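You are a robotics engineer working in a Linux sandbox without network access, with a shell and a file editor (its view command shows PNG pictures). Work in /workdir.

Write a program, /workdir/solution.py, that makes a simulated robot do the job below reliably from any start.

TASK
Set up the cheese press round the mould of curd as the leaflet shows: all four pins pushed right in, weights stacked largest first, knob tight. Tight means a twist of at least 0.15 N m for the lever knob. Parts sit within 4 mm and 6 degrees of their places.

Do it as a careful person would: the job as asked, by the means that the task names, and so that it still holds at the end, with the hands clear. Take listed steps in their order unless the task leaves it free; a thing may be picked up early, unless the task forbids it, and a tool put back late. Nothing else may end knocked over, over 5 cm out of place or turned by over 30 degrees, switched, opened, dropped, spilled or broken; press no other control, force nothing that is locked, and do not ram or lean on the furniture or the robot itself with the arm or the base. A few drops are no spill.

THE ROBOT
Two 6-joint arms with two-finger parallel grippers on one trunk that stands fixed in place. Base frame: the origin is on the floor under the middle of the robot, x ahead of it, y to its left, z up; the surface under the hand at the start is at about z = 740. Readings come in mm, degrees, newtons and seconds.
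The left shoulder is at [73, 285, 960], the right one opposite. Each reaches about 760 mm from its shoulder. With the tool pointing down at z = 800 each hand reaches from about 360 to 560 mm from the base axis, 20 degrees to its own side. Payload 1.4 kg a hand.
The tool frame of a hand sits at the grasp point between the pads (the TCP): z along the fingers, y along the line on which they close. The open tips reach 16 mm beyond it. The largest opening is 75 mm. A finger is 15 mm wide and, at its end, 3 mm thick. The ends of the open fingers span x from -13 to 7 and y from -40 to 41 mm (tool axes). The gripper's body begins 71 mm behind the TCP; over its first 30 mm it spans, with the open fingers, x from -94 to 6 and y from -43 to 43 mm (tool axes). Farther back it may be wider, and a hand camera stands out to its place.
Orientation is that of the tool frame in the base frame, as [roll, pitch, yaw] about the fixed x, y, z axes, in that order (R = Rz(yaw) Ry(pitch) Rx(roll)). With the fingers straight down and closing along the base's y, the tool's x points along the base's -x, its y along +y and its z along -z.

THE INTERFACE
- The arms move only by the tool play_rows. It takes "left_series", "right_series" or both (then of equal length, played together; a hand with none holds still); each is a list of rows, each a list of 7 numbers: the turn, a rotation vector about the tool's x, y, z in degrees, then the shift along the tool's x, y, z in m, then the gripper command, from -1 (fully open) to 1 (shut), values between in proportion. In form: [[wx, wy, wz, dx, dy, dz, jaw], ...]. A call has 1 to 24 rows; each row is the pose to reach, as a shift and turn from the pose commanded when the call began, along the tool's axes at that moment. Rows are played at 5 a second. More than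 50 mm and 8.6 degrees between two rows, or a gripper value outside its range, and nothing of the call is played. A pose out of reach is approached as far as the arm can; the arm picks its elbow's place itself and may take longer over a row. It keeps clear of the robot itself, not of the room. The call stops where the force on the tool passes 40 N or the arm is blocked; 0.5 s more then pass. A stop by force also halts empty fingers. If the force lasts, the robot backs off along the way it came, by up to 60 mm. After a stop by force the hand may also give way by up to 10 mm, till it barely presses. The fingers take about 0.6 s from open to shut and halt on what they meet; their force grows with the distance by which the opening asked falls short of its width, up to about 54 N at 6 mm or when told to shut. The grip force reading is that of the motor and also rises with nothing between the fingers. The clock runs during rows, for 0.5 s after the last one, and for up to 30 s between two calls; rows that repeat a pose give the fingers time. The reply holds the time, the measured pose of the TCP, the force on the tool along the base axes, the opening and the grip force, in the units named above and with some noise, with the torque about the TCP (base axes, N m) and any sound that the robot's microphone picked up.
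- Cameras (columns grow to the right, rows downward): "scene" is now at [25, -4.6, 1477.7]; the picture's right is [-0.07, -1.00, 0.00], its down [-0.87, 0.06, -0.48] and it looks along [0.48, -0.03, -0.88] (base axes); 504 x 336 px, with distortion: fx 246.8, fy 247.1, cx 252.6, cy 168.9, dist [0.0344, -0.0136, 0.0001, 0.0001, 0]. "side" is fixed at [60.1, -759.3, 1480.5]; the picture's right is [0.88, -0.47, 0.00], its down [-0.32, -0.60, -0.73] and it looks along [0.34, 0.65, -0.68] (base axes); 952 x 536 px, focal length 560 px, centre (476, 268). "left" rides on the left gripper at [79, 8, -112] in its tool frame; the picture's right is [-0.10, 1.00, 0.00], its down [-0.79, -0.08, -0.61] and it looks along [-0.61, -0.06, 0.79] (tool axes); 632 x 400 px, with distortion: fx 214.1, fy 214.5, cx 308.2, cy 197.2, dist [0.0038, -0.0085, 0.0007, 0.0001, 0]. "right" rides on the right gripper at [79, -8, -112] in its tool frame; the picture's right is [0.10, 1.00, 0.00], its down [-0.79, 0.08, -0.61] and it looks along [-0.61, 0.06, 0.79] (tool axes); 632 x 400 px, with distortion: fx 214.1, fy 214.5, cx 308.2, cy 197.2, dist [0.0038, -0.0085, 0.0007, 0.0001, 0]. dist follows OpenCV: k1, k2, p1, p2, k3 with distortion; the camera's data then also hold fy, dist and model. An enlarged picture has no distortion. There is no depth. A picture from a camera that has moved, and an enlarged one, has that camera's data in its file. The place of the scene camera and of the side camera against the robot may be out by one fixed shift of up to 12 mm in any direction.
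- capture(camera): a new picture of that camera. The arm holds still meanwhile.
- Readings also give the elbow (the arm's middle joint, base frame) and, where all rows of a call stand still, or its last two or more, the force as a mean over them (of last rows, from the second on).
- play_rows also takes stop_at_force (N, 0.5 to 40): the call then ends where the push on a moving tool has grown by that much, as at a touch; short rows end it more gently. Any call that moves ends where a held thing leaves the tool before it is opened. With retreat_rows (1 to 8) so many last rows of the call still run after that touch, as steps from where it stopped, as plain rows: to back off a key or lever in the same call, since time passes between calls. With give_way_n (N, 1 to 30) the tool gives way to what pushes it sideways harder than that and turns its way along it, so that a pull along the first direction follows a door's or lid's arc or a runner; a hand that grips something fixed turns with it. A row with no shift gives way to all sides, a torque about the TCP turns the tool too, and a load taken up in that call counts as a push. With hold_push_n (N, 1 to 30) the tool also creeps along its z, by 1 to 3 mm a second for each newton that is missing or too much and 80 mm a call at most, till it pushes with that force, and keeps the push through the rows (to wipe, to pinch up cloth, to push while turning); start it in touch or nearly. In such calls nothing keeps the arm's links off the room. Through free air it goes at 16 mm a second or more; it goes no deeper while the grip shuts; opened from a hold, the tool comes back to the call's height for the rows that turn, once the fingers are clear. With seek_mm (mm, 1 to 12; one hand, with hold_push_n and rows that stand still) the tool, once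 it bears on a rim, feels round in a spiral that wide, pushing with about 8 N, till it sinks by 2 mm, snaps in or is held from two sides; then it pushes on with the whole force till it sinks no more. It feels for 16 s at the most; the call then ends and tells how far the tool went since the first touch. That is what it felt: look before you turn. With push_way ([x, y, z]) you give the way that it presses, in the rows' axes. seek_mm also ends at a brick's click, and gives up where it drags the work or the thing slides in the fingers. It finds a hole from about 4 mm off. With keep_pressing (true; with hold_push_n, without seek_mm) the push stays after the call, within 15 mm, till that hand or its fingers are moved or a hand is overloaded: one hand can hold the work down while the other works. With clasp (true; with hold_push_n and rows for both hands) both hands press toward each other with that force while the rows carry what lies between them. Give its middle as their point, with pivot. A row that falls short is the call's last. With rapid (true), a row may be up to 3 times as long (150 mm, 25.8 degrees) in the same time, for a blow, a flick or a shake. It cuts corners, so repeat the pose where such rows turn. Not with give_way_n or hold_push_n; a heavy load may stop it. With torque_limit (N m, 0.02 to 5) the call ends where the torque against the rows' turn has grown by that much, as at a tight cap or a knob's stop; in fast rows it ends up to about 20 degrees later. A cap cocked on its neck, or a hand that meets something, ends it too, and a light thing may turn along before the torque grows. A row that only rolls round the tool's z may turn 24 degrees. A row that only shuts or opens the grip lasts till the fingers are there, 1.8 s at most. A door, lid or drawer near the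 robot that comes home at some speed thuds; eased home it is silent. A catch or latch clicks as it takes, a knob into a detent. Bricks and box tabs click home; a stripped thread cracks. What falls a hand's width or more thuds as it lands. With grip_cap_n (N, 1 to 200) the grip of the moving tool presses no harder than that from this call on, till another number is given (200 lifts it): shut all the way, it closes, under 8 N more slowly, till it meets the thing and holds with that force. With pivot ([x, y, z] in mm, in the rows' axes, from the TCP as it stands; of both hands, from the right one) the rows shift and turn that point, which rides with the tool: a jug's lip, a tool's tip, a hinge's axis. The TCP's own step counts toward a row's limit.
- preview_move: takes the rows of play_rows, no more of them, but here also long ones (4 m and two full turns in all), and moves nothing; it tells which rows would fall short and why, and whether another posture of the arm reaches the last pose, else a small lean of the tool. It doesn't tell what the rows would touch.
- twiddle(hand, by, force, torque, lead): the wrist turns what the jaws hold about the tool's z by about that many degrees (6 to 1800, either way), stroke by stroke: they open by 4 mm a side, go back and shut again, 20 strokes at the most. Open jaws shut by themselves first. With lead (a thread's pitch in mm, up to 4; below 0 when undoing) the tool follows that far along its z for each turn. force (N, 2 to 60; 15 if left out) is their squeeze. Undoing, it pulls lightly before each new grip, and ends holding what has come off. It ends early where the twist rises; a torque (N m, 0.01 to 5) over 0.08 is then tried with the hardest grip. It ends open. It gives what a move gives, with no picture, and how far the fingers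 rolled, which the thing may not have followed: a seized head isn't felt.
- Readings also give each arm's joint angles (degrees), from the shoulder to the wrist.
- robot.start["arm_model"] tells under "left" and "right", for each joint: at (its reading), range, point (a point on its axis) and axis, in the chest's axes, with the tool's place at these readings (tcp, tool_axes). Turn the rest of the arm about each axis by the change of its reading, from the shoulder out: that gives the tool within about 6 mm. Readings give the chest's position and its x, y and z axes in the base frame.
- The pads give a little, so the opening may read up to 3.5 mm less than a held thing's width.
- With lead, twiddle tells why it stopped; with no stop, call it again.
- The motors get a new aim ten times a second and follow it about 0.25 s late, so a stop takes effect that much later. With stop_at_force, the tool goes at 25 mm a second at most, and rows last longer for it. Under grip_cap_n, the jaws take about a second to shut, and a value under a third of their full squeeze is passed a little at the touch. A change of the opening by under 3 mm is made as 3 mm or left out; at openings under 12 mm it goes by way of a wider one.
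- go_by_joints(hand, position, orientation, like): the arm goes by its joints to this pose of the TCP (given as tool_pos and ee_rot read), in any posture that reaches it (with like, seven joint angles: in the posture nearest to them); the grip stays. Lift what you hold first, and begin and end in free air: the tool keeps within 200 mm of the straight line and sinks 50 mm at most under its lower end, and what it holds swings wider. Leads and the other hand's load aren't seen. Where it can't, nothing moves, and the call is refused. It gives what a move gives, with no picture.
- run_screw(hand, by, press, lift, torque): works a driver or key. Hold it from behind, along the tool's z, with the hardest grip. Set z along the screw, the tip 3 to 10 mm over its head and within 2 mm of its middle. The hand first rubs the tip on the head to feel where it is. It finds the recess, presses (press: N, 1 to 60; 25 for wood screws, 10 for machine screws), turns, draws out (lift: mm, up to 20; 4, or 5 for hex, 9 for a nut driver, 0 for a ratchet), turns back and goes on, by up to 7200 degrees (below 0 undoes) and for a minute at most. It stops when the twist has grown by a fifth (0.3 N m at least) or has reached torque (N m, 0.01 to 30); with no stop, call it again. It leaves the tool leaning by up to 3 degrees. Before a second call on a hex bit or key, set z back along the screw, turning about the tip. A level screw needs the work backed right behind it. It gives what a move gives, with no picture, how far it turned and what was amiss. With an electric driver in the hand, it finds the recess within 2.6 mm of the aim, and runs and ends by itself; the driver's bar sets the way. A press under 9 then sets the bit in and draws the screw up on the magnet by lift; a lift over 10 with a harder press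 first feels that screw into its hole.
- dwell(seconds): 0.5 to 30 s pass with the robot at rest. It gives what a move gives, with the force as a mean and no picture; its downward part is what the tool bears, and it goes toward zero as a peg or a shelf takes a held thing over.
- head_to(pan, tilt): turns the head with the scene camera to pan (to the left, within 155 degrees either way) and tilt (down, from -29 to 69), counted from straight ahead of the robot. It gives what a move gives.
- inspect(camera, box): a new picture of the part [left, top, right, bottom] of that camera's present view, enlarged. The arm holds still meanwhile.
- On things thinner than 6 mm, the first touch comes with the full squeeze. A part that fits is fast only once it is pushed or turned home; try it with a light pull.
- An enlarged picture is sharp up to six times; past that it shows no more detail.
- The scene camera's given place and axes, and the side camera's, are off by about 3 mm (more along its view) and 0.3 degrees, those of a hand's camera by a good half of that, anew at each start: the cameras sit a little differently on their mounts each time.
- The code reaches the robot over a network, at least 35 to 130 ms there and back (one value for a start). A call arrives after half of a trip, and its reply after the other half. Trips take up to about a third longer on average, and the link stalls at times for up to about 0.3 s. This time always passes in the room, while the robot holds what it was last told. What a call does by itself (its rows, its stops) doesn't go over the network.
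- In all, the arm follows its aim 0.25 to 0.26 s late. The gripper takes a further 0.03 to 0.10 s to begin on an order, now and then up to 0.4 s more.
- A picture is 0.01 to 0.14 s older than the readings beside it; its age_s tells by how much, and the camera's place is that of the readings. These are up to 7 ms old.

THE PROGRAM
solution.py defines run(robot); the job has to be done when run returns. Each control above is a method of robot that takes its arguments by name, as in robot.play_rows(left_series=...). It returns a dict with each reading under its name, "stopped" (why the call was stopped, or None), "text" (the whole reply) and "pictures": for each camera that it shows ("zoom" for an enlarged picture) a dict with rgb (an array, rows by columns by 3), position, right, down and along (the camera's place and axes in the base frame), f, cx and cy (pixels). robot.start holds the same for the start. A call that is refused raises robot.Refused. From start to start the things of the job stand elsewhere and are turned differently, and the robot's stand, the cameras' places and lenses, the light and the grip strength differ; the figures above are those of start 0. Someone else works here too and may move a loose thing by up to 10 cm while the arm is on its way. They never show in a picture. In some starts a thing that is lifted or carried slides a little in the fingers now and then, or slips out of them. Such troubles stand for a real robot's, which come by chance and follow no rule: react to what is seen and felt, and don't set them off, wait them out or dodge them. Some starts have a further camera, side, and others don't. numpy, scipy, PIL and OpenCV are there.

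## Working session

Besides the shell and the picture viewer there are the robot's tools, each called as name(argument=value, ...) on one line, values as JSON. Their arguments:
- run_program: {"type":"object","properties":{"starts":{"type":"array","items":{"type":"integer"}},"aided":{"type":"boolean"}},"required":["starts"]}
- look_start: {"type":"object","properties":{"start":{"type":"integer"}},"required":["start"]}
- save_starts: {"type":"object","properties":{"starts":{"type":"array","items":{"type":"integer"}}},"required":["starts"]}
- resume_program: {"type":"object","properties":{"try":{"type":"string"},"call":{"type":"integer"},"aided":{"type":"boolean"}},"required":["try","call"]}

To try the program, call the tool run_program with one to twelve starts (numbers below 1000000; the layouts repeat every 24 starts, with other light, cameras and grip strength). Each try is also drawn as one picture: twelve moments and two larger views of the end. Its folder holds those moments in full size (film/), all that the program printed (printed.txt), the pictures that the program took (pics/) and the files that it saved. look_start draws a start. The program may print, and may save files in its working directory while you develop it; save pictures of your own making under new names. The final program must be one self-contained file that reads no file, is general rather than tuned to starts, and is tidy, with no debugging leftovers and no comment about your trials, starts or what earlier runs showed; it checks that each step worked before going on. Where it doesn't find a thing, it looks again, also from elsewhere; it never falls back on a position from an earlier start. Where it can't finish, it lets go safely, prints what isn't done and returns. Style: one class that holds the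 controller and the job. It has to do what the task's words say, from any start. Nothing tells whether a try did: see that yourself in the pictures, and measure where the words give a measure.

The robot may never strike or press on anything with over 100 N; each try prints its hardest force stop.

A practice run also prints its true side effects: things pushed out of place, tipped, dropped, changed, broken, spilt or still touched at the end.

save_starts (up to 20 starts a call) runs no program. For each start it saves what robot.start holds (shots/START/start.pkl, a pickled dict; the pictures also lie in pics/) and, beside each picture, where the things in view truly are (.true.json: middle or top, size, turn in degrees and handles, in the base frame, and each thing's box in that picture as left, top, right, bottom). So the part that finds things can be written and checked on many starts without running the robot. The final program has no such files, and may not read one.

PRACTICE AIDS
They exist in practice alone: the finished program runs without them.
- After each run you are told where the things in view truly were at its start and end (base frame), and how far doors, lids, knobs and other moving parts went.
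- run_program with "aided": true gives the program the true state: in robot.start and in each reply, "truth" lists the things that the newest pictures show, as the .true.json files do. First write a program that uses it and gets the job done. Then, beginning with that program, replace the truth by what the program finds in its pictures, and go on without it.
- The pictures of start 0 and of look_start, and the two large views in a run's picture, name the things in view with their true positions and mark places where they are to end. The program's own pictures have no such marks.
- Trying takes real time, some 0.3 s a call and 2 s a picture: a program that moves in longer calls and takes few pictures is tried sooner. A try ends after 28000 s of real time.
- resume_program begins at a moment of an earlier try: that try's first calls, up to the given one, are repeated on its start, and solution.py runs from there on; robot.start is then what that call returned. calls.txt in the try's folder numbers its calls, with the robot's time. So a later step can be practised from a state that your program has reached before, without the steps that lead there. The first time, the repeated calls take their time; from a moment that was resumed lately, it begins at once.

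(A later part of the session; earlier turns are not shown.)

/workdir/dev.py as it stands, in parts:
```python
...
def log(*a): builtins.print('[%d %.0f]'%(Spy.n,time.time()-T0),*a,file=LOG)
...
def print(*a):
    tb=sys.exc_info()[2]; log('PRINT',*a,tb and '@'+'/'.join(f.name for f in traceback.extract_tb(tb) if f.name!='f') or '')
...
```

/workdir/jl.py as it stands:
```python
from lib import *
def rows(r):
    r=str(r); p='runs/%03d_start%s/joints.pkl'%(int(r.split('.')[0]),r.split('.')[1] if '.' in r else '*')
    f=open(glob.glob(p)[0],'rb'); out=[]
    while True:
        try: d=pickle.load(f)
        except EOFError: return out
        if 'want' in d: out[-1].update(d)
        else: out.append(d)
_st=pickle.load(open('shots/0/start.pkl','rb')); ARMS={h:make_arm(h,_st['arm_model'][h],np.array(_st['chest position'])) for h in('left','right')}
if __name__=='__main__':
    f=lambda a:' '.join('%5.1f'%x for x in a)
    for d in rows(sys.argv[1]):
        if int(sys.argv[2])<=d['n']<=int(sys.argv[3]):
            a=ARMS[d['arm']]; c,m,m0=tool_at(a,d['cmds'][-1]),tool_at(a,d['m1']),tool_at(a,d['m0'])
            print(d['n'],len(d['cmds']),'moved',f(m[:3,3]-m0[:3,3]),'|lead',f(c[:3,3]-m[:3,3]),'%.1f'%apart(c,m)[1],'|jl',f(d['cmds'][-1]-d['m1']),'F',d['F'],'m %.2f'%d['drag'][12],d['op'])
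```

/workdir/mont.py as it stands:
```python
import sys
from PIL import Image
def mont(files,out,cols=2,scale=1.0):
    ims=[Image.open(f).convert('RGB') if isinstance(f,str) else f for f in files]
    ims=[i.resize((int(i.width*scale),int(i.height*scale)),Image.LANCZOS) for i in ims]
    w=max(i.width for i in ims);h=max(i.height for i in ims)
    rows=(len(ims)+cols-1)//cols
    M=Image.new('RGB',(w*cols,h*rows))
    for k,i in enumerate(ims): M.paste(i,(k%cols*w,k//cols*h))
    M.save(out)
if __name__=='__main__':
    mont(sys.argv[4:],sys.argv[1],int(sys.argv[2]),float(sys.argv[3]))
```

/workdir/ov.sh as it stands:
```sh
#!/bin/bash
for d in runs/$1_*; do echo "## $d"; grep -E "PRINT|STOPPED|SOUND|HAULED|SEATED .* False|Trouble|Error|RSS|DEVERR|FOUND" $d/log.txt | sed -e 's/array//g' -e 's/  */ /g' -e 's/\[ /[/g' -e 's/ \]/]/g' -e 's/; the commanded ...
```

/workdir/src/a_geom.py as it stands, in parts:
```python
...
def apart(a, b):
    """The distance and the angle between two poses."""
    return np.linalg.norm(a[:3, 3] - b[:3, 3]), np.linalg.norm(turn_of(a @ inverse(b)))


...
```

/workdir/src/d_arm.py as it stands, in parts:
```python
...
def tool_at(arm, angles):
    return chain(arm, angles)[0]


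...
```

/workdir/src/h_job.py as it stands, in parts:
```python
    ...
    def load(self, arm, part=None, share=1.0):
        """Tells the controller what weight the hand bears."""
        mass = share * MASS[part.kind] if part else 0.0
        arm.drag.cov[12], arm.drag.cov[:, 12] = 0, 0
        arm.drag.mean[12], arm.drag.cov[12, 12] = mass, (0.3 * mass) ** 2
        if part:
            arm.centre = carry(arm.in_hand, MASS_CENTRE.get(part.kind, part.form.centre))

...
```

```bash
cd /workdir; cat > t32.py <<'E'
from jl import *
import re,os
f=lambda a:' '.join('%5.1f'%x for x in a)
for d0 in sorted(glob.glob('runs/03[0-9]_*')):
    if not os.path.exists(d0+'/joints.pkl'): continue
    r=d0.split('/')[1].replace('_start','.')
    try: R=rows(r)
    except Exception as e: continue
    bl={int(m.group(1)):m.group(2) for m in re.finditer(r'\[(\d+) \d+\] STOPPED stopped in (row \d+) .*?blocked',open(d0+'/log.txt').read())}
    k=0
    for d in R:
        a=ARMS[d['arm']]; c,m,m0=tool_at(a,d['cmds'][-1]),tool_at(a,d['m1']),tool_at(a,d['m0'])
        L,A=apart(c,m)
        if L>45:
            k+=1
            if k>7: continue
            print(r,d['n'],len(d['cmds']),'mv %.1f %.1f'%apart(m,m0),'lead %.0f %.1f'%(L,A),'|jl',f(d['cmds'][-1]-d['m1']),'m %.2f'%d['drag'][12],bl.get(d['n'],''))
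E
python t32.py | head -90
```

```text
032.0 442 16 mv 56.4 50.7 lead 61 66.5 |jl -10.2   4.8   3.1  -6.4  40.9 -65.4 m 0.00 
032.0 446 20 mv 7.9 1.7 lead 80 65.4 |jl -10.1   6.3   8.2 -11.5  40.7 -64.5 m 0.00 
035.28 31 5 mv 6.1 0.3 lead 124 20.1 |jl   0.4  -6.2  -4.6  -8.5  -0.2   2.2 m 1.00 
035.28 32 9 mv 84.0 19.5 lead 88 19.4 |jl   0.3  -5.4  -2.4  -8.5  -3.8   4.1 m 1.01 
035.28 33 5 mv 13.0 2.0 lead 70 17.8 |jl   0.1  -1.5  -1.6 -11.7  -3.8   3.6 m 1.03 
035.30 48 4 mv 5.4 0.2 lead 98 12.0 |jl  -0.4  -6.4  -3.4  -2.9  -4.5  -3.1 m 1.00 
035.30 49 9 mv 61.3 7.9 lead 84 12.4 |jl  -0.5  -5.9  -1.3  -6.5  -4.3  -4.1 m 1.00 
035.30 50 9 mv 25.5 31.1 lead 108 18.9 |jl  -0.4  -5.9  -1.6 -11.7  -2.2  -4.1 m 1.01 
035.31 36 5 mv 8.3 0.6 lead 101 16.5 |jl  -0.2  -5.0  -4.4  -7.1   4.7   2.4 m 1.00 
035.31 37 9 mv 60.1 29.5 lead 91 19.0 |jl   0.4  -4.9  -2.2 -10.1  -0.8   4.5 m 1.12 
035.32 33 5 mv 5.9 0.9 lead 104 16.2 |jl   0.1  -5.5  -4.0  -6.9   3.6   2.4 m 1.00 
035.32 34 9 mv 56.3 9.9 lead 67 12.7 |jl  -0.4  -5.0  -1.1  -5.3   7.5   2.2 m 1.12 
035.32 35 5 mv 14.7 1.4 lead 49 10.9 |jl  -0.2  -1.3  -1.1  -7.5   6.8   2.8 m 1.12 
039.49 34 2 mv 0.6 0.1 lead 45 7.0 |jl  -0.1  -2.2  -1.7  -3.0  -3.4  -1.8 m 0.66 
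039.49 35 2 mv 0.6 0.1 lead 58 9.1 |jl  -0.1  -2.9  -2.2  -3.9  -4.6  -2.4 m 0.88 
039.49 36 2 mv 1.0 0.1 lead 71 11.2 |jl  -0.1  -3.6  -2.4  -5.0  -5.7  -3.1 m 1.10 
039.49 37 5 mv 5.5 0.5 lead 101 13.5 |jl   0.3  -6.2  -4.1  -3.7  -4.8  -2.5 m 1.10 
039.49 38 9 mv 47.0 15.8 lead 96 15.7 |jl  -0.4  -5.9  -1.7  -8.9  -3.8  -3.9 m 1.12 
039.49 39 9 mv 46.0 32.9 lead 137 25.6 |jl  -0.7  -6.3  -2.8 -15.8  -2.0  -3.8 m 1.14 row 9
039.49 56 2 mv 1.1 0.2 lead 55 10.2 |jl   0.4  -2.7  -1.6  -5.3  -0.4  -2.5 m 0.88 
039.50 36 2 mv 1.6 0.1 lead 57 8.7 |jl  -0.1  -2.3  -1.8  -5.0   2.5   1.9 m 0.66 
039.50 37 2 mv 1.9 0.2 lead 78 11.7 |jl   0.1  -3.1  -2.6  -6.6   3.4   2.8 m 0.88 row 2
039.50 38 2 mv 1.4 0.2 lead 95 14.4 |jl   0.2  -3.9  -2.9  -8.3   4.4   3.4 m 1.10 row 3
039.50 39 6 mv 4.0 1.6 lead 145 20.5 |jl   0.2  -6.9  -4.7  -9.8   4.0   3.0 m 1.10 row 8
039.50 54 2 mv 1.0 0.2 lead 49 6.9 |jl   0.0  -2.2  -1.7  -3.3   1.1   1.3 m 0.66 
039.50 55 2 mv 2.1 0.3 lead 70 10.0 |jl  -0.0  -3.2  -2.3  -5.1   2.4   2.3 m 0.88 row 2
039.50 56 2 mv 0.4 0.1 lead 87 12.6 |jl  -0.1  -3.9  -2.7  -6.7   3.2   2.9 m 1.10 row 3
039.51 30 2 mv 0.9 0.1 lead 48 8.4 |jl  -0.2  -1.9  -1.5  -4.7   0.3   1.1 m 0.44 
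039.51 31 2 mv 0.9 0.2 lead 69 12.0 |jl  -0.1  -2.7  -2.2  -6.7   0.6   1.7 m 0.66 
039.51 32 2 mv 2.4 0.4 lead 93 16.4 |jl  -0.2  -3.7  -2.7  -9.3   0.8   2.3 m 0.88 row 2
039.51 33 2 mv 0.1 0.0 lead 112 19.7 |jl  -0.1  -4.3  -3.4 -11.1   1.0   2.9 m 1.10 row 4
039.51 34 5 mv 5.5 1.3 lead 143 22.8 |jl   0.4  -6.6  -5.2 -10.6   0.4   1.8 m 1.10 row 7
039.51 48 2 mv 1.0 0.1 lead 56 10.3 |jl  -0.1  -2.2  -1.7  -5.8   0.6   2.0 m 0.66 
039.51 49 2 mv 0.9 0.2 lead 77 13.9 |jl  -0.0  -2.9  -2.5  -7.7   0.7   2.6 m 0.88 
039.53 37 2 mv 0.7 0.1 lead 57 8.4 |jl   0.2  -2.7  -2.1  -3.2   4.8   2.4 m 0.88 
039.53 38 2 mv 1.1 0.1 lead 71 10.5 |jl   0.1  -3.6  -2.3  -4.1   6.1   3.1 m 1.10 
039.53 39 5 mv 6.6 0.5 lead 106 13.6 |jl   0.3  -5.9  -4.5  -3.5   5.0   2.3 m 1.10 
039.53 40 7 mv 79.4 20.2 lead 101 16.1 |jl  -0.2  -6.2  -1.7  -9.0   3.4   4.1 m 1.14 
039.53 41 4 mv 10.5 1.2 lead 71 12.9 |jl  -0.0  -2.2  -1.9  -9.3   3.7   3.6 m 1.16 
039.53 404 8 mv 45.8 0.5 lead 50 5.2 |jl   0.2  -2.7  -2.2  -0.3   0.0  -0.0 m 0.17 
039.55 34 2 mv 0.8 0.1 lead 51 9.2 |jl   0.1  -2.3  -1.6  -5.3   2.5   1.8 m 0.66 
039.55 35 2 mv 0.5 0.1 lead 67 11.8 |jl   0.1  -2.9  -2.1  -6.9   3.2   2.5 m 0.88 
039.55 36 2 mv 0.6 0.1 lead 82 14.4 |jl   0.0  -3.5  -2.6  -8.4   4.1   3.0 m 1.10 
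039.55 37 5 mv 14.2 0.4 lead 106 17.5 |jl  -0.4  -5.2  -4.4  -7.9   5.0   2.4 m 1.10 
039.55 38 9 mv 101.5 29.4 lead 88 19.7 |jl   0.0  -4.4  -2.0 -11.2  -1.1   4.4 m 1.16 
039.55 39 5 mv 23.7 2.4 lead 82 19.2 |jl  -0.4  -1.8  -1.7 -13.9  -0.9   3.8 m 1.18 
039.55 345 28 mv 439.7 9.1 lead 92 4.9 |jl  10.6   9.2  -1.1  -7.6  -3.3  11.4 m 0.04 
039.58 62 2 mv 0.8 0.3 lead 57 10.2 |jl   0.1  -2.2  -2.3  -5.9   3.3   2.4 m 0.88 
039.58 63 2 mv 0.6 0.1 lead 70 12.7 |jl   0.1  -2.7  -2.6  -7.5   4.4   3.0 m 1.10 
039.58 64 5 mv 8.5 1.0 lead 94 15.4 |jl   0.5  -4.5  -4.4  -6.9   3.1   2.4 m 1.10 
039.58 65 9 mv 77.1 2.4 lead 72 12.5 |jl  -0.4  -1.7  -4.5  -5.4   6.7   2.1 m 1.11 
039.58 66 9 mv 74.0 0.8 lead 67 11.7 |jl  -0.3  -1.9  -3.9  -4.6   7.3   2.3 m 1.13 
039.58 67 5 mv 16.1 0.7 lead 55 11.3 |jl   0.0  -2.0  -0.9  -7.6   7.1   3.4 m 1.13 
039.58 489 16 mv 235.3 22.3 lead 50 10.3 |jl   4.4   7.4  -8.8  -2.4  -8.5  11.5 m 0.10 
039.61 35 2 mv 0.9 0.1 lead 58 8.5 |jl   0.1  -3.0  -1.7  -3.8   4.6   2.5 m 0.88 
039.61 36 2 mv 0.9 0.1 lead 72 10.6 |jl   0.0  -3.5  -2.6  -4.1   6.0   3.0 m 1.10 
039.61 37 5 mv 3.5 1.1 lead 113 14.5 |jl   0.1  -6.3  -5.0  -3.5   5.4   2.3 m 1.10 row 5
039.61 51 2 mv 1.0 0.1 lead 56 8.2 |jl  -0.0  -3.2  -1.4  -3.8   4.2   2.4 m 0.88 
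039.61 52 2 mv 0.8 0.1 lead 71 10.2 |jl  -0.1  -3.8  -2.1  -4.2   5.5   2.9 m 1.10 
039.63 66 2 mv 1.4 0.1 lead 57 8.9 |jl   0.1  -2.7  -1.4  -4.8  -3.0  -1.7 m 0.66 
039.63 67 2 mv 1.1 0.1 lead 76 11.6 |jl   0.1  -3.5  -2.0  -6.0  -4.1  -2.3 m 0.88 
039.63 68 2 mv 3.8 0.4 lead 99 14.8 |jl  -0.1  -4.7  -2.7  -7.5  -5.1  -3.1 m 1.10 row 2
039.63 69 5 mv 2.4 0.4 lead 130 17.3 |jl   0.5  -7.0  -4.6  -5.6  -5.8  -2.1 m 1.10 row 7
039.63 83 2 mv 1.0 0.1 lead 51 7.9 |jl  -0.1  -2.2  -1.6  -4.1  -2.4  -1.5 m 0.66 
039.63 84 2 mv 0.8 0.1 lead 70 10.6 |jl  -0.1  -3.0  -2.2  -5.4  -3.4  -2.0 m 0.88 
039.63 85 2 mv 3.4 0.4 lead 92 13.6 |jl  -0.2  -4.1  -3.0  -6.6  -4.7  -2.8 m 1.10 row 2
039.65 34 2 mv 1.4 0.2 lead 59 9.8 |jl  -0.0  -2.4  -1.9  -5.9   2.2   2.2 m 0.66 
039.65 35 2 mv 0.8 0.2 lead 76 12.8 |jl   0.1  -3.1  -2.3  -7.8   2.8   2.9 m 0.88 
039.65 36 2 mv 1.2 0.1 lead 93 15.7 |jl   0.2  -3.7  -2.9  -9.6   3.8   3.5 m 1.10 
039.65 37 5 mv 14.1 0.5 lead 119 18.5 |jl   0.3  -5.7  -4.3  -9.3   2.9   3.4 m 1.10 
039.65 38 10 mv 77.1 31.7 lead 104 21.8 |jl   0.1  -5.6  -1.6 -12.3  -0.9   4.5 m 1.13 
039.65 39 5 mv 22.9 1.5 lead 86 19.9 |jl  -0.8  -1.6  -1.8 -14.4   0.6   4.3 m 1.13 row 5
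039.65 52 23 mv 115.8 1.7 lead 216 3.6 |jl -26.8  -0.2  26.0 -17.7  14.5 -24.7 m 0.16 
039.71 33 2 mv 0.7 0.1 lead 48 8.7 |jl  -0.1  -1.8  -1.6  -5.2  -1.7  -1.9 m 0.66 
039.71 34 2 mv 1.0 0.2 lead 63 11.5 |jl  -0.1  -2.4  -2.1  -7.0  -2.3  -2.5 m 0.88 
039.71 35 2 mv 0.9 0.2 lead 78 14.2 |jl  -0.2  -2.8  -2.7  -8.5  -3.2  -2.9 m 1.10 
039.71 36 5 mv 12.5 0.8 lead 106 18.1 |jl  -0.2  -4.6  -4.4  -9.1  -2.7  -3.7 m 1.10 
039.71 37 9 mv 53.4 7.6 lead 93 18.1 |jl  -0.4  -4.7  -1.7 -11.9  -2.0  -4.1 m 1.20 
039.71 38 9 mv 33.2 31.9 lead 100 20.4 |jl  -0.5  -2.0  -5.3 -10.6   1.7  -4.5 m 1.24 
039.71 39 9 mv 34.1 31.2 lead 72 17.6 |jl  -0.5  -1.6  -4.9  -5.5   7.6  -4.8 m 1.24 
```

```bash
cd /workdir; grep -l "left the tool\|slipped out" runs/*/log.txt; for r in 55 58 65; do echo "## $r"; grep -B6 -A3 "left the tool" runs/039_start$r/log.txt | sed -e 's/array//g' -e 's/  */ /g' | cut -c1-230; done
```

```text
runs/035_start34/log.txt
runs/039_start49/log.txt
runs/039_start55/log.txt
runs/039_start58/log.txt
runs/039_start65/log.txt
## 55
[335 1382] travel right [ 60. -560. 980.] miss [-2. 2.5 -7.1] m 0.00
[337 1391] travel left [388. -42. 814.] miss [ 7.1 -1.6 6. ] m 0.00
[338 1393] look l hand [ 0.4 1.3 -3.1] [ 0.7 -0.3 0.1] focus [-1.7 -0. 0. ] [ 0. -0. -2.4] fram:28/0.75 pin2:74/0.55
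[340 1397] look l hand [1. 0.2 0.4] [ 0.1 -0.3 0.1] focus [-0.8 0.8 0. ] [ 0. 0. -0.] fram:0/0.00 pin2:75/0.47
[342 1405] gripped pin2 left opening 14.3 width 16 cost 1.5 tilt 30 q [-47. 44. 85. 25. 8. -14.]
[344 1410] look l hand [1.4 0.8 0.6] [ 0.2 -0.4 0.1] held [0. 0. 0.4] [0. 0.4 0.1] fram:12/0.89 pin2:60/0.54
[345 1423] STOPPED stopped in row 23 (left hand): the held thing left the tool; the commanded pose is now the measured one ["left joints allow a turn about the tool's z of: [70.0, -170.0]", 'heard: thud', 'stopped in row 23 (left 
[345 1423] SOUND heard: thud
[345 1423] PRINT Mishap: the pin slipped out of the fingers. @persist/mount/insert/travel/drive/note/note
[347 1427] FIND pin2 [433. 361.3 971.5]
## 58
[7 108] WORLD frame(449,216,-90) lever(244,273,-83) bar(328,253,-90) pan(547,465,-0) mould(361,500,-0) follower(375,713,-0) black(441,-37,-0) red(596,-52,-0) green(591,45,-0) yellow(450,-140,-0) plunger(602,661,-0) knob(608,-211,2
[7 108] ==== state frame t 10.5
[9 190] travel left [328. 255. 820.] miss [0.4 1.5 2.7] m 0.00
[10 195] look l hand [-2.9 -7.3 -1.6] [-1.2 0.9 1.9] focus [-0.1 -0.4 0. ] [0. 0. 0.1] fram:475/0.73 bar:261/0.78
[12 202] look l hand [-0.6 0.9 -0.1] [ 0. 0.1 -0. ] focus [0.1 0.7 0. ] [ 0. 0. -0.] fram:372/0.72 bar:333/0.73
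[14 209] gripped bar left opening 49.3 width 50 cost 4.4 tilt 15 q [ -9. 20. 122. 37. -14. 83.]
[15 214] STOPPED stopped in row 7 (left hand): the held thing left the tool; the commanded pose is now the measured one ["left joints allow a turn about the tool's z of: [30.0, -210.0]", 'stopped in row 7 (left hand): the held thi
[15 214] PRINT Mishap: the bar slipped out of the fingers. @persist/place_frame/<genexpr>/move_aside/take/back_off/slide/drive/note/note
[17 219] FIND bar [329.5 252.9 796.6]
[19 228] travel left [ 60. 560. 980.] miss [-2.1 1.2 1.1] m 0.00
--
[480 2155] ==== state yellow t 1024.2
[481 2161] travel right [ 446. -146. 814.] miss [ 4.3 -1.5 -1.4] m 0.00
[482 2163] look r hand [ 1.4 -2.1 -0.6] [-0.3 -0. -0.2] focus [ 0.4 -1.1 0. ] [ 0. 0. -0.] fram:164/0.83 yell:88/0.90
[484 2170] look r hand [-0.9 -1. -0.6] [-0.1 0.1 -0.1] focus [-0.5 -0.3 0. ] [0. 0. 0.] fram:124/0.85 yell:87/0.86
[486 2177] gripped yellow right opening 35.9 width 38.0 cost 1.7 tilt 35 q [ 17. 33. 107. 10. 26. -36.]
[488 2183] look r hand [ 1.3 -0.7 0.9] [ 0.1 -0.2 -0.2] held [-1.3 1.1 -0.6] [ 0.2 0.2 -0.1] fram:151/0.76 yell:80/0.72
[489 2192] STOPPED stopped in row 12 (right hand): the held thing left the tool; the commanded pose is now the measured one ["right joints allow a turn about the tool's z of: [130.0, -110.0]", 'heard: thud, thud', 'stopped in row 
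[489 2192] SOUND heard: thud, thud
[489 2192] PRINT Mishap: the yellow slipped out of the fingers. @persist/mount/insert/travel/drive/note/note
[490 2195] SOUND heard: thud
## 65
[43 371] ==== state pan t 120.5
[44 377] travel left [523. 543. 820.] miss [-0.4 4.3 0.4] m 0.00
[45 380] look l hand [ 1.5 -4.2 1.3] [-0.8 -0.3 -0. ] focus [ 1.4 -0.9 0. ] [0. 0. 0.2] fram:47/0.02 pan:399/0.74
[47 387] look l hand [ 0.1 -0.6 -0.6] [-0.2 -0. 0.1] focus [0.3 0.5 0. ] [ 0. 0. -0.2] fram:34/0.04 pan:401/0.75
[49 393] gripped pan left opening 2.7 width 3 cost 1.1 tilt 30 q [ 26. 54. 63. 35. 10. -14.]
[51 401] look l hand [1.6 0.3 2.6] [ 0.1 -0.4 0.1] held [2.1 0.1 1.2] [ 0.8 0.6 -0.4] fram:22/0.89 pan:389/0.73
[52 406] STOPPED stopped in row 6 (left hand): the held thing left the tool; the commanded pose is now the measured one ["left joints allow a turn about the tool's z of: [140.0, -100.0]", 'stops so far: 1', 'stopped in row 6 (left
[52 406] PRINT Mishap: the pan slipped out of the fingers. @persist/mount/insert/travel/drive/note/note
[54 411] FIND pan [523.1 468.1 896.9]
[55 416] travel left [ 60. 560. 980.] miss [ 0.2 2.2 -2.1] m 0.00
```

```bash
cd /workdir; ls runs/039_start58 | grep -v "^[LST]0" ; ls runs/039_start58/film; grep -A14 "^\[489" runs/039_start58/log.txt | sed -e 's/array//g' -e 's/  */ /g' | cut -c1-200 | head -24; python jl.py 39.58 487 490; python - <<'E'
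from jl import *
for r,n in (('39.58',489),('39.55',345),('39.65',52)):
    for d in rows(r):
        if d['n']==n:
            a=ARMS[d['arm']]; print(r,tool_at(a,d['m0'])[:3,3].round(),'->',tool_at(a,d['m1'])[:3,3].round()); print(tool_at(a,d['cmds'])[::2,:3,3].round())
E
```

```text
calls.txt
film
film.png
joints.pkl
log.txt
pics
printed.txt
solution.py
00_0s.png
01_63s.png
02_116s.png
03_212s.png
04_271s.png
05_381s.png
06_476s.png
07_661s.png
08_819s.png
09_1058s.png
10_1068s.png
11_1076s.png
[489 2192] STOPPED stopped in row 12 (right hand): the held thing left the tool; the commanded pose is now the measured one ["right joints allow a turn about the tool's z of: [130.0, -110.0]", 'heard:
[489 2192] SOUND heard: thud, thud
[489 2192] PRINT Mishap: the yellow slipped out of the fingers. @persist/mount/insert/travel/drive/note/note
[490 2195] SOUND heard: thud
[491 2197] FIND yellow [ 441.3 -87.7 1022.1]
[492 2204] travel right [ 60. -560. 980.] miss [ 0.1 6. -4.5] m 0.00
[498 2216] PRINT Mishap: the left arm can't reach. @persist/find/sightings/other_views/travel
[498 2216] FIND yellow [ 441.3 -87.7 1022.1]
[504 2226] PRINT Mishap: the left arm can't reach. @persist/find/sightings/other_views/travel
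[504 2226] FIND yellow [ 441.3 -87.7 1022.1]
[510 2238] PRINT Mishap: the left arm can't reach. @persist/find/sightings/other_views/travel
[510 2238] FIND yellow [ 441.3 -87.7 1022.1]
[516 2248] PRINT Mishap: the left arm can't reach. @persist/find/sightings/other_views/travel
[516 2248] FIND yellow [ 441.3 -87.7 1022.1]
[522 2258] PRINT Mishap: the left arm can't reach. @persist/find/sightings/other_views/travel
[522 2258] FIND yellow [ 441.3 -87.7 1022.1]
[528 2268] PRINT Mishap: the left arm can't reach. @persist/find/sightings/other_views/travel
487 8 moved   2.1  -0.7  56.5 |lead  14.5  -1.6  15.9 2.9 |jl  -0.7  -1.2  -1.6   0.2  -0.2  -0.8 F [-0.1, 0.0, -5.7] m 0.10 35.9
489 16 moved -12.0  56.0 228.2 |lead  29.1  40.0   3.4 10.3 |jl   4.4   7.4  -8.8  -2.4  -8.5  11.5 F [-0.6, -0.8, -0.4] m 0.10 0.0
490 6 moved   2.2  -3.4  -0.3 |lead   4.9  -1.7   0.7 0.7 |jl  -0.4   0.5  -0.6  -0.2  -0.2   0.0 F [-1.8, 0.2, -0.9] m 0.00 14.1
39.58 [ 441. -135.  820.] -> [ 429.  -79. 1048.]
[[ 444. -147.  833.]
 [ 453. -152.  889.]
 [ 455. -142.  947.]
 [ 449. -137. 1004.]
 [ 438. -120. 1036.]
 [ 433.  -94. 1037.]
 [ 450.  -57. 1051.]
 [ 458.  -39. 1052.]]
39.55 [390. -33. 812.] -> [399. 376. 975.]
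[[ 391.  -27.  826.]
 [ 387.    1.  859.]
 [ 377.   34.  895.]
 [ 363.   69.  929.]
 [ 342.  104.  959.]
 [ 316.  140.  987.]
 [ 313.  169. 1016.]
 [ 343.  203. 1013.]
 [ 375.  244. 1023.]
 [ 386.  289. 1000.]
 [ 396.  336.  982.]
 [ 400.  384.  963.]
 [ 403.  429.  940.]
 [ 417.  454.  931.]]
39.65 [533. 552. 827.] -> [488. 508. 924.]
[[ 533.  545.  845.]
 [ 514.  525.  884.]
 [ 485.  504.  924.]
 [ 452.  481.  959.]
 [ 413.  458.  989.]
 [ 386.  432. 1005.]
 [ 398.  389. 1002.]
 [ 413.  357.  962.]
 [ 440.  345.  918.]
 [ 460.  334.  868.]
 [ 471.  323.  823.]
 [ 472.  322.  816.]]
```

View /workdir/start0/pics/000_side.png

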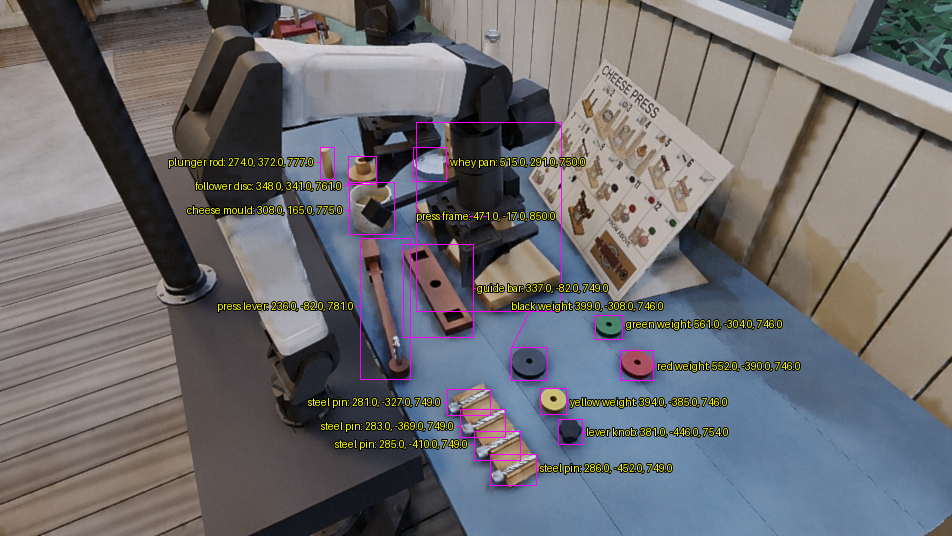

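```bash
cd /workdir; grep -h "FOUND\|FIND" runs/039_start65/log.txt runs/039_start58/log.txt runs/035_start34/log.txt | sed -e 's/array//g' -e 's/  */ /g' | cut -c1-200 | uniq -f2 | head; grep -B3 -A3 "left the tool\|slipped out" runs/035_start34/log.txt | cut -c1-200; python - <<'E'
import pickle,glob
from lib import *
for r in ('55',):
    f=sorted(glob.glob('runs/039_start%s/T*.pkl'%r))[0]; d=pickle.load(open(f,'rb'))
    print(f,[(t['name'],t['centre'],t.get('tilt'),t.get('yaw')) for t in d['truth'] if 'pin' in t['name'] or 'frame' in t['name']])
E
```

```text
[54 411] FIND pan [523.1 468.1 896.9]
[60 423] FOUND pan [488.1 553.7 740. ] [0. 0. 1.] TRUE [([497.0, 559.0, 750.0], 0)]
[128 658] FIND bar [394.6 691.4 740. ]
[128 660] FOUND bar [415.9 776.7 740. ] [0. 0. 1.] TRUE [([425.0, 779.0, 749.0], 0)]
[17 219] FIND bar [329.5 252.9 796.6]
[24 244] FOUND bar [335.5 253.1 740. ] [0. 0. 1.] TRUE [([333.0, 260.0, 749.0], 0)]
[31 357] FIND black [441.4 -37.1 740. ]
[31 358] FOUND black [500.1 -76.2 740. ] [0. 0. 1.] TRUE [([498.0, -69.0, 746.0], 0)]
[491 2197] FIND yellow [ 441.3 -87.7 1022.1]
[15 201] look l hand [-3.6  3.1 -3.4] [-1.2  0.8  1.6] focus [0.1 0.6 0. ] [0. 0. 0.] fram:410/0.80 bar:310/0.82
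[17 207] look l hand [-0.   0.4 -0.3] [-0.  0. -0.] focus [0.  0.1 0. ] [ 0.  0. -0.] fram:358/0.77 bar:331/0.78
[19 215] gripped bar left opening 49.1 width 50 cost 4.3 tilt 15 q [ -8.  19. 122.  37. -13.  83.]
[20 219] STOPPED stopped in row 5 (left hand): the held thing left the tool; the commanded pose is now the measured one ["left joints allow a turn about the tool's z of: [30.0, -210.0]", 'stopped in r
[20 219] Traceback (most recent call last):
  File "solution.py", line 1893, in go
    if not job.parts['frame'].mounted: job.persist(job.place_frame); world(job)
--
                           ~~~~~^^^^^^^^^^^^^^^^^^^^^^^
  File "solution.py", line 1245, in play
    raise Trouble(f"the {arm.name} arm was stopped: {reply['stopped']}")
<run_path>.Trouble: the left arm was stopped: stopped in row 5 (left hand): the held thing left the tool; the commanded pose is now the measured one

[20 219] RSS 321 cpu 46
runs/039_start55/T0353.pkl [('press frame', [448.0, 308.0, 850.0], 0, -120.0), ('steel pin', [295.0, -3.0, 749.0], 90, -82.0), ('steel pin', [359.0, 234.0, 776.0], 86, 173.0), ('steel pin', [416.0, 262.0, 897.0], 91, -118.0), ('steel pin', [501.0, 409.0, 897.0], 91, -120.0)]
```

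```bash
cd /workdir; grep -A36 "state pan" runs/039_start55/log.txt | sed -e 's/array//g' -e 's/  */ /g' | cut -c1-200; python jl.py 39.55 45 70 | cut -c1-170
```

```text
[43 397] ==== state pan t 116.7
[44 403] travel left [587. 536. 820.] miss [-1.4 1.6 4.2] m 0.00
[45 407] look l hand [-0. -0.6 -0.4] [-0.5 -0. 0.2] focus [1.1 1.4 0. ] [ 0. 0. -0.3] fram:12/0.79 pan:434/0.62
[47 412] look l hand [-0.5 0. -0.4] [-0.1 0.1 0. ] focus [ 0.2 -0.2 0. ] [ 0. 0. -0.5] fram:41/0.88 pan:415/0.61
[52 427] PRINT Mishap: the pan did not come between the pads. @persist/mount/take/grip
[55 434] travel left [589. 537. 820.] miss [2.8 1.2 5.5] m 0.00
[56 436] look l hand [-0.4 -0.6 -0.4] [-0.3 0.1 -0. ] focus [-2.1 3. 0. ] [ 0. 0. -0.] fram:13/0.52 pan:425/0.65
[58 442] look l hand [-0.3 -0.4 -0.4] [-0.1 0.1 0.1] focus [0.5 0.9 0. ] [ 0. 0. -0.3] fram:37/0.91 pan:421/0.61
[63 456] PRINT Mishap: the pan did not come between the pads. @persist/mount/take/grip
[66 463] travel left [587. 542. 820.] miss [-1.3 -0.2 -0.4] m 0.00
[67 465] look l hand [ 0.2 -2.1 -0.4] [-0.2 0.1 -0.2] focus [0.4 3.4 0. ] [ 0. 0. -0.5] fram:30/0.16 pan:432/0.64
[69 471] look l hand [-0.1 0.9 0.4] [-0.1 -0.1 0.1] focus [0.7 1.5 0. ] [ 0. 0. -0.3] fram:37/0.90 pan:414/0.63
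[73 481] PRINT Mishap: the pan did not come between the pads. @persist/mount/take/grip
[76 487] travel left [588. 546. 819.] miss [-1.3 -2.4 -9. ] m 0.00
[77 489] look l hand [ 0.7 -1.8 2.2] [-0. -0. -0.1] focus [-1.2 3.3 0. ] [0. 0. 0.2] fram:15/0.90 pan:423/0.69
[79 495] look l hand [-0.7 0.2 -1.2] [-0.3 -0.2 0.2] focus [1.2 0.9 0. ] [ 0. 0. -0.6] fram:30/0.88 pan:390/0.65
[83 507] PRINT Mishap: the pan did not come between the pads. @persist/mount/take/grip
[86 514] travel left [589. 551. 823.] miss [-0.6 0. -1.9] m 0.00
[87 516] look l hand [ 0.6 -1.1 -0.2] [-0. -0. -0.1] focus [-2.7 3.2 0. ] [ 0. 0. -0.5] fram:22/0.90 pan:438/0.65
[89 521] look l hand [-0. 0.2 -0.6] [-0.1 -0. -0. ] focus [0.3 0.2 0. ] [ 0. 0. -0.6] fram:25/0.85 pan:416/0.64
[92 531] gripped pan left opening 0.9 width 3 cost 2.1 tilt 35 q [25. 64. 46. 38. 3. -3.]
[94 537] look l hand [0.7 0.8 3.5] [ 0.2 -0.3 0. ] held [ 2.7 -1.3 2.5] [-0.3 1. 0.2] fram:30/0.94 pan:400/0.64
[96 549] travel left [429. 374. 832.] miss [-0.2 -0.8 0.8] m 0.15
[97 551] look l hand [-0.8 -0.2 0.4] [-0.2 0. 0. ] held [-0.4 -0.2 0.1] [-0.2 -0.3 -0.2] focus [0.1 1.5 0. ] [0. 0. 0.3] fram:285/0.73 pan:401/0.59
[100 560] look l hand [-0.4 0.7 0.1] [-0. -0. 0.1] held [-0.1 0.9 -1.1] [ 0.1 -0.2 0.5] fram:251/0.70 pan:830/0.53
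[102 569] gate short 9.0 lat [-1.2 0.2] F [ 0.6 -1.7 2.1] rot [-0.1 0.1 0.1]
[103 572] plunged depth 6.4 short -0.5 lat [-0.2 0.1] F [ 0.5 -0.5 2.3] rot [ 0.2 0.1 -0.1]
[104 575] fed short -0.6 lat [-0.3 -1.4] F [-0.2 -1. 4.7] rot [ 0.2 -0.3 -0.1]
[108 582] look l hand [1. 0.3 2.5] [-0.1 -0.3 0. ] focus [ 1. -0. -0.4] [-0.1 0. -0. ] TRUE [(([-31. , 1.7, 40. ]), 0)] est [-30.4 1. 39.6] fram:337/0.71 pan:434/0.53
[108 582] SEATED pan True short -0.4
[108 582] ==== state mould t 240.8
[109 585] travel left [346. 546. 862.] miss [-0.3 1.5 3.7] m 0.00
[110 587] look l hand [ 0.3 0.1 -1.9] [-0.4 -0.3 0.2] focus [-0.6 0.5 0. ] [ 0. 0. -0.] fram:425/0.62 moul:312/0.62
[112 592] look l hand [-0.4 -0.1 -0.7] [-0.1 -0.1 -0.1] focus [-0.1 0. 0. ] [ 0. 0. -0.] fram:393/0.62 moul:311/0.63
[114 598] gripped mould left opening 2.9 width 3 cost 1.0 tilt 25 q [ 41. 26. 102. 34. -9. 22.]
[116 604] look l hand [0.8 0.8 1.5] [-0. -0.5 0.1] held [ 1.1 -0. 2.2] [ 0.3 -0.1 -0.1] fram:388/0.60 moul:290/0.69
[117 612] travel left [432. 355. 874.] miss [-0.1 2. 0.1] m 0.24
46 10 moved  -2.3   4.6 -26.3 |lead  -6.6   1.8 -16.8 1.7 |jl   0.2   1.7   0.3  -0.5   0.6   0.5 F [-0.2, -0.6, 2.5] m 0.00 29.6
48 10 moved  -0.1  -0.8 -24.9 |lead  -5.5   1.5 -16.0 1.4 |jl   0.1   1.6   0.3  -0.9   0.6   0.6 F [0.0, -0.5, 3.0] m 0.00 29.6
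49 10 moved   2.7   0.0   0.7 |lead  -7.4   1.0 -16.7 1.8 |jl   0.2   1.6   0.3  -0.4   0.7   0.4 F [2.4, -1.1, 2.2] m 0.00 29.6
50 6 moved   2.2  -1.9   0.7 |lead   1.7   1.9   7.5 1.0 |jl   0.0  -1.0   0.6  -0.5   0.4  -0.0 F [1.3, 0.3, -0.7] m 0.00 12.3
51 6 moved   0.1  -0.7   0.2 |lead   3.1   0.4   7.3 1.1 |jl  -0.1  -0.9   0.5  -0.6   0.1  -0.1 F [3.5, 2.2, -0.7] m 0.00 30.4
52 8 moved  -0.1   0.3  47.4 |lead   6.1   0.5  23.6 2.2 |jl  -0.2  -2.2  -0.5   0.5  -0.1  -0.0 F [0.0, -0.2, -4.1] m 0.00 30.4
53 6 moved  -0.1  -0.8   1.3 |lead   4.5   1.0  14.6 1.9 |jl  -0.0  -1.8   0.7  -0.8  -0.1   0.0 F [10.7, 4.6, -2.0] m 0.00 30.4
54 8 moved  -0.3  -0.5  53.7 |lead   4.7   0.7  24.6 2.3 |jl  -0.1  -1.9  -1.1   0.8  -0.1   0.0 F [-0.3, 0.0, -3.6] m 0.00 30.4
55 5 moved  -4.3  -0.1 -54.5 |lead  -0.5  -0.4  -9.9 0.7 |jl  -0.1   1.0   0.3  -0.9   0.6  -0.5 F [2.6, 0.7, 1.9] m 0.00 30.4
57 9 moved   1.2   7.0 -21.3 |lead  -4.6   2.3 -13.8 1.2 |jl   0.1   1.3   0.5  -0.9   0.7   0.4 F [0.3, -0.2, 2.0] m 0.00 30.4
59 10 moved   1.2   0.3 -23.8 |lead  -6.8   2.4 -16.7 1.5 |jl   0.3   1.5   0.7  -1.0   0.7   0.5 F [0.2, -0.9, 3.0] m 0.00 30.4
60 10 moved  -2.6  -0.6  -4.2 |lead  -5.7   3.0 -15.0 1.1 |jl   0.3   1.4   0.6  -1.2   0.5   0.5 F [-0.6, -1.8, 2.4] m 0.00 30.4
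61 6 moved   3.2  -0.2   5.2 |lead   4.7   2.8  14.9 2.0 |jl  -0.1  -1.8   0.7  -0.9   0.5  -0.1 F [7.8, 3.9, -2.6] m 0.00 12.1
62 6 moved   0.3  -0.0   0.2 |lead   6.4   2.1  16.6 2.3 |jl  -0.1  -1.9   0.7  -1.0   0.0  -0.1 F [5.8, 2.4, -2.7] m 0.00 30.0
63 8 moved   0.1  -0.3  54.5 |lead   6.9   2.5  24.4 2.3 |jl  -0.0  -1.8  -1.4   0.9  -0.1  -0.0 F [-2.2, -0.6, -4.3] m 0.00 30.0
64 6 moved  -0.4  -0.6   0.3 |lead   5.6   2.0  15.4 2.3 |jl   0.0  -1.7   0.5  -1.1  -0.1  -0.0 F [7.5, 1.8, -1.8] m 0.00 30.0
65 8 moved   1.2   0.7  58.1 |lead   3.8   0.6  22.0 2.1 |jl  -0.1  -1.8  -0.9   0.6   0.0  -0.1 F [-2.3, -0.4, -3.9] m 0.00 30.0
66 5 moved  -1.8   1.3 -63.3 |lead  -5.9   2.2 -16.3 1.6 |jl   0.3   1.3   1.0  -1.0   0.6  -0.5 F [-0.2, 0.2, 2.6] m 0.00 30.0
68 10 moved  -2.6   4.4 -29.1 |lead  -6.0   3.2 -17.3 1.4 |jl   0.3   1.5   0.8  -1.3   0.6   0.6 F [0.3, -0.2, 2.1] m 0.00 30.0
70 10 moved   2.6   1.1 -25.8 |lead  -8.0   2.4 -17.5 1.8 |jl   0.3   1.7   0.3  -0.4   0.7   0.5 F [1.4, -0.2, 2.7] m 0.00 30.0
```

View /workdir/runs/039_start55/L0058.jpg

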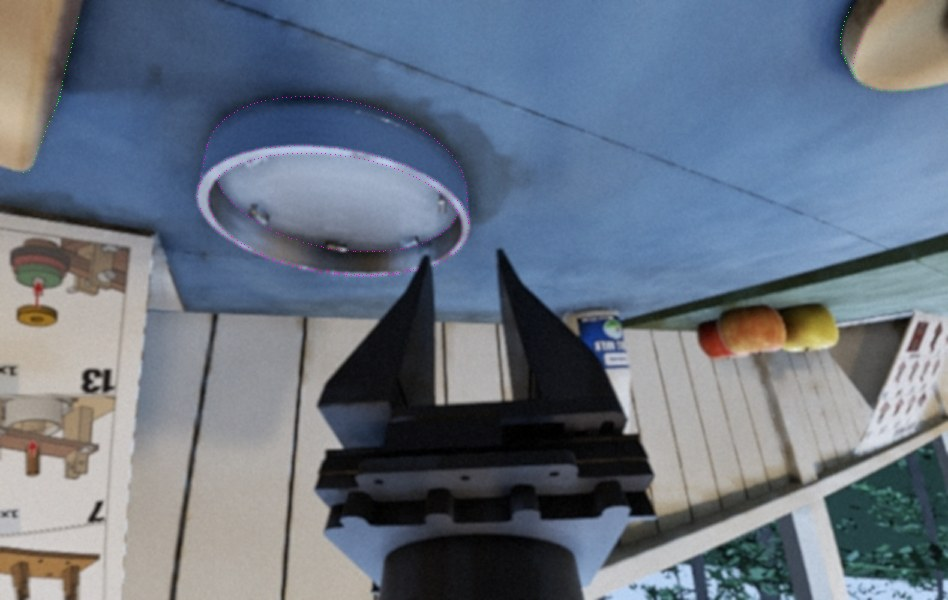

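```bash
cd /workdir; grep -h "gripped pan\|gripped mould" runs/03[5-9]*/log.txt | cut -c1-140
```

```text
[45 370] gripped pan left opening 2.3 width 3 cost 1.2 tilt 30 q [-24.  43.  84.  18.   2. -11.]
[68 497] gripped mould left opening 3.9 width 3 cost 1.2 tilt 35 q [-25.  12. 124.  12.  19. -37.]
[46 356] gripped pan left opening 2.2 width 3 cost 1.6 tilt 40 q [ 13.  61.  55.  28. -18.  23.]
[68 457] gripped mould left opening 3.3 width 3 cost 1.0 tilt 25 q [23. 38. 81. 37. -3.  7.]
[74 469] gripped pan left opening 1.6 width 3 cost 1.1 tilt 30 q [ -1.  39.  92.  22. -14.  24.]
[98 548] gripped mould right opening 3.9 width 3 cost 1.0 tilt 30 q [57. 47. 66. 36. -3.  8.]
[51 385] gripped pan left opening 2.1 width 3 cost 1.2 tilt 30 q [ -9.  40.  90.  29. -23.  44.]
[71 457] gripped mould left opening 3.6 width 3 cost 1.1 tilt 25 q [-15.  18. 113.  35.  22. -61.]
[92 531] gripped pan left opening 0.9 width 3 cost 2.1 tilt 35 q [25. 64. 46. 38.  3. -3.]
[114 598] gripped mould left opening 2.9 width 3 cost 1.0 tilt 25 q [ 41.  26. 102.  34.  -9.  22.]
[77 612] gripped pan left opening 1.5 width 3 cost 1.1 tilt 30 q [15. 46. 80. 24. -6. 15.]
[99 686] gripped mould left opening 3.7 width 3 cost 1.0 tilt 25 q [ 25.  24. 104.  30.  16. -30.]
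[78 452] gripped pan left opening 2.0 width 3 cost 1.2 tilt 30 q [ -6.  47.  77.  26. -10.  19.]
[99 532] gripped mould left opening 3.7 width 3 cost 1.1 tilt 25 q [-17.  20. 110.  31.  20. -46.]
[49 393] gripped pan left opening 2.7 width 3 cost 1.1 tilt 30 q [ 26.  54.  63.  35.  10. -14.]
[66 445] gripped pan left opening 1.9 width 3 cost 1.1 tilt 30 q [36. 45. 81. 24.  5. -4.]
[87 521] gripped mould left opening 3.5 width 3 cost 1.0 tilt 25 q [ 24.  22. 107.  32. -16.  39.]
[72 572] gripped pan left opening 3.0 width 3 cost 1.2 tilt 30 q [ 33.  58.  55.  39.  14. -22.]
[94 644] gripped mould left opening 3.3 width 3 cost 1.0 tilt 25 q [ 49.  21. 108.  33. -18.  49.]
```

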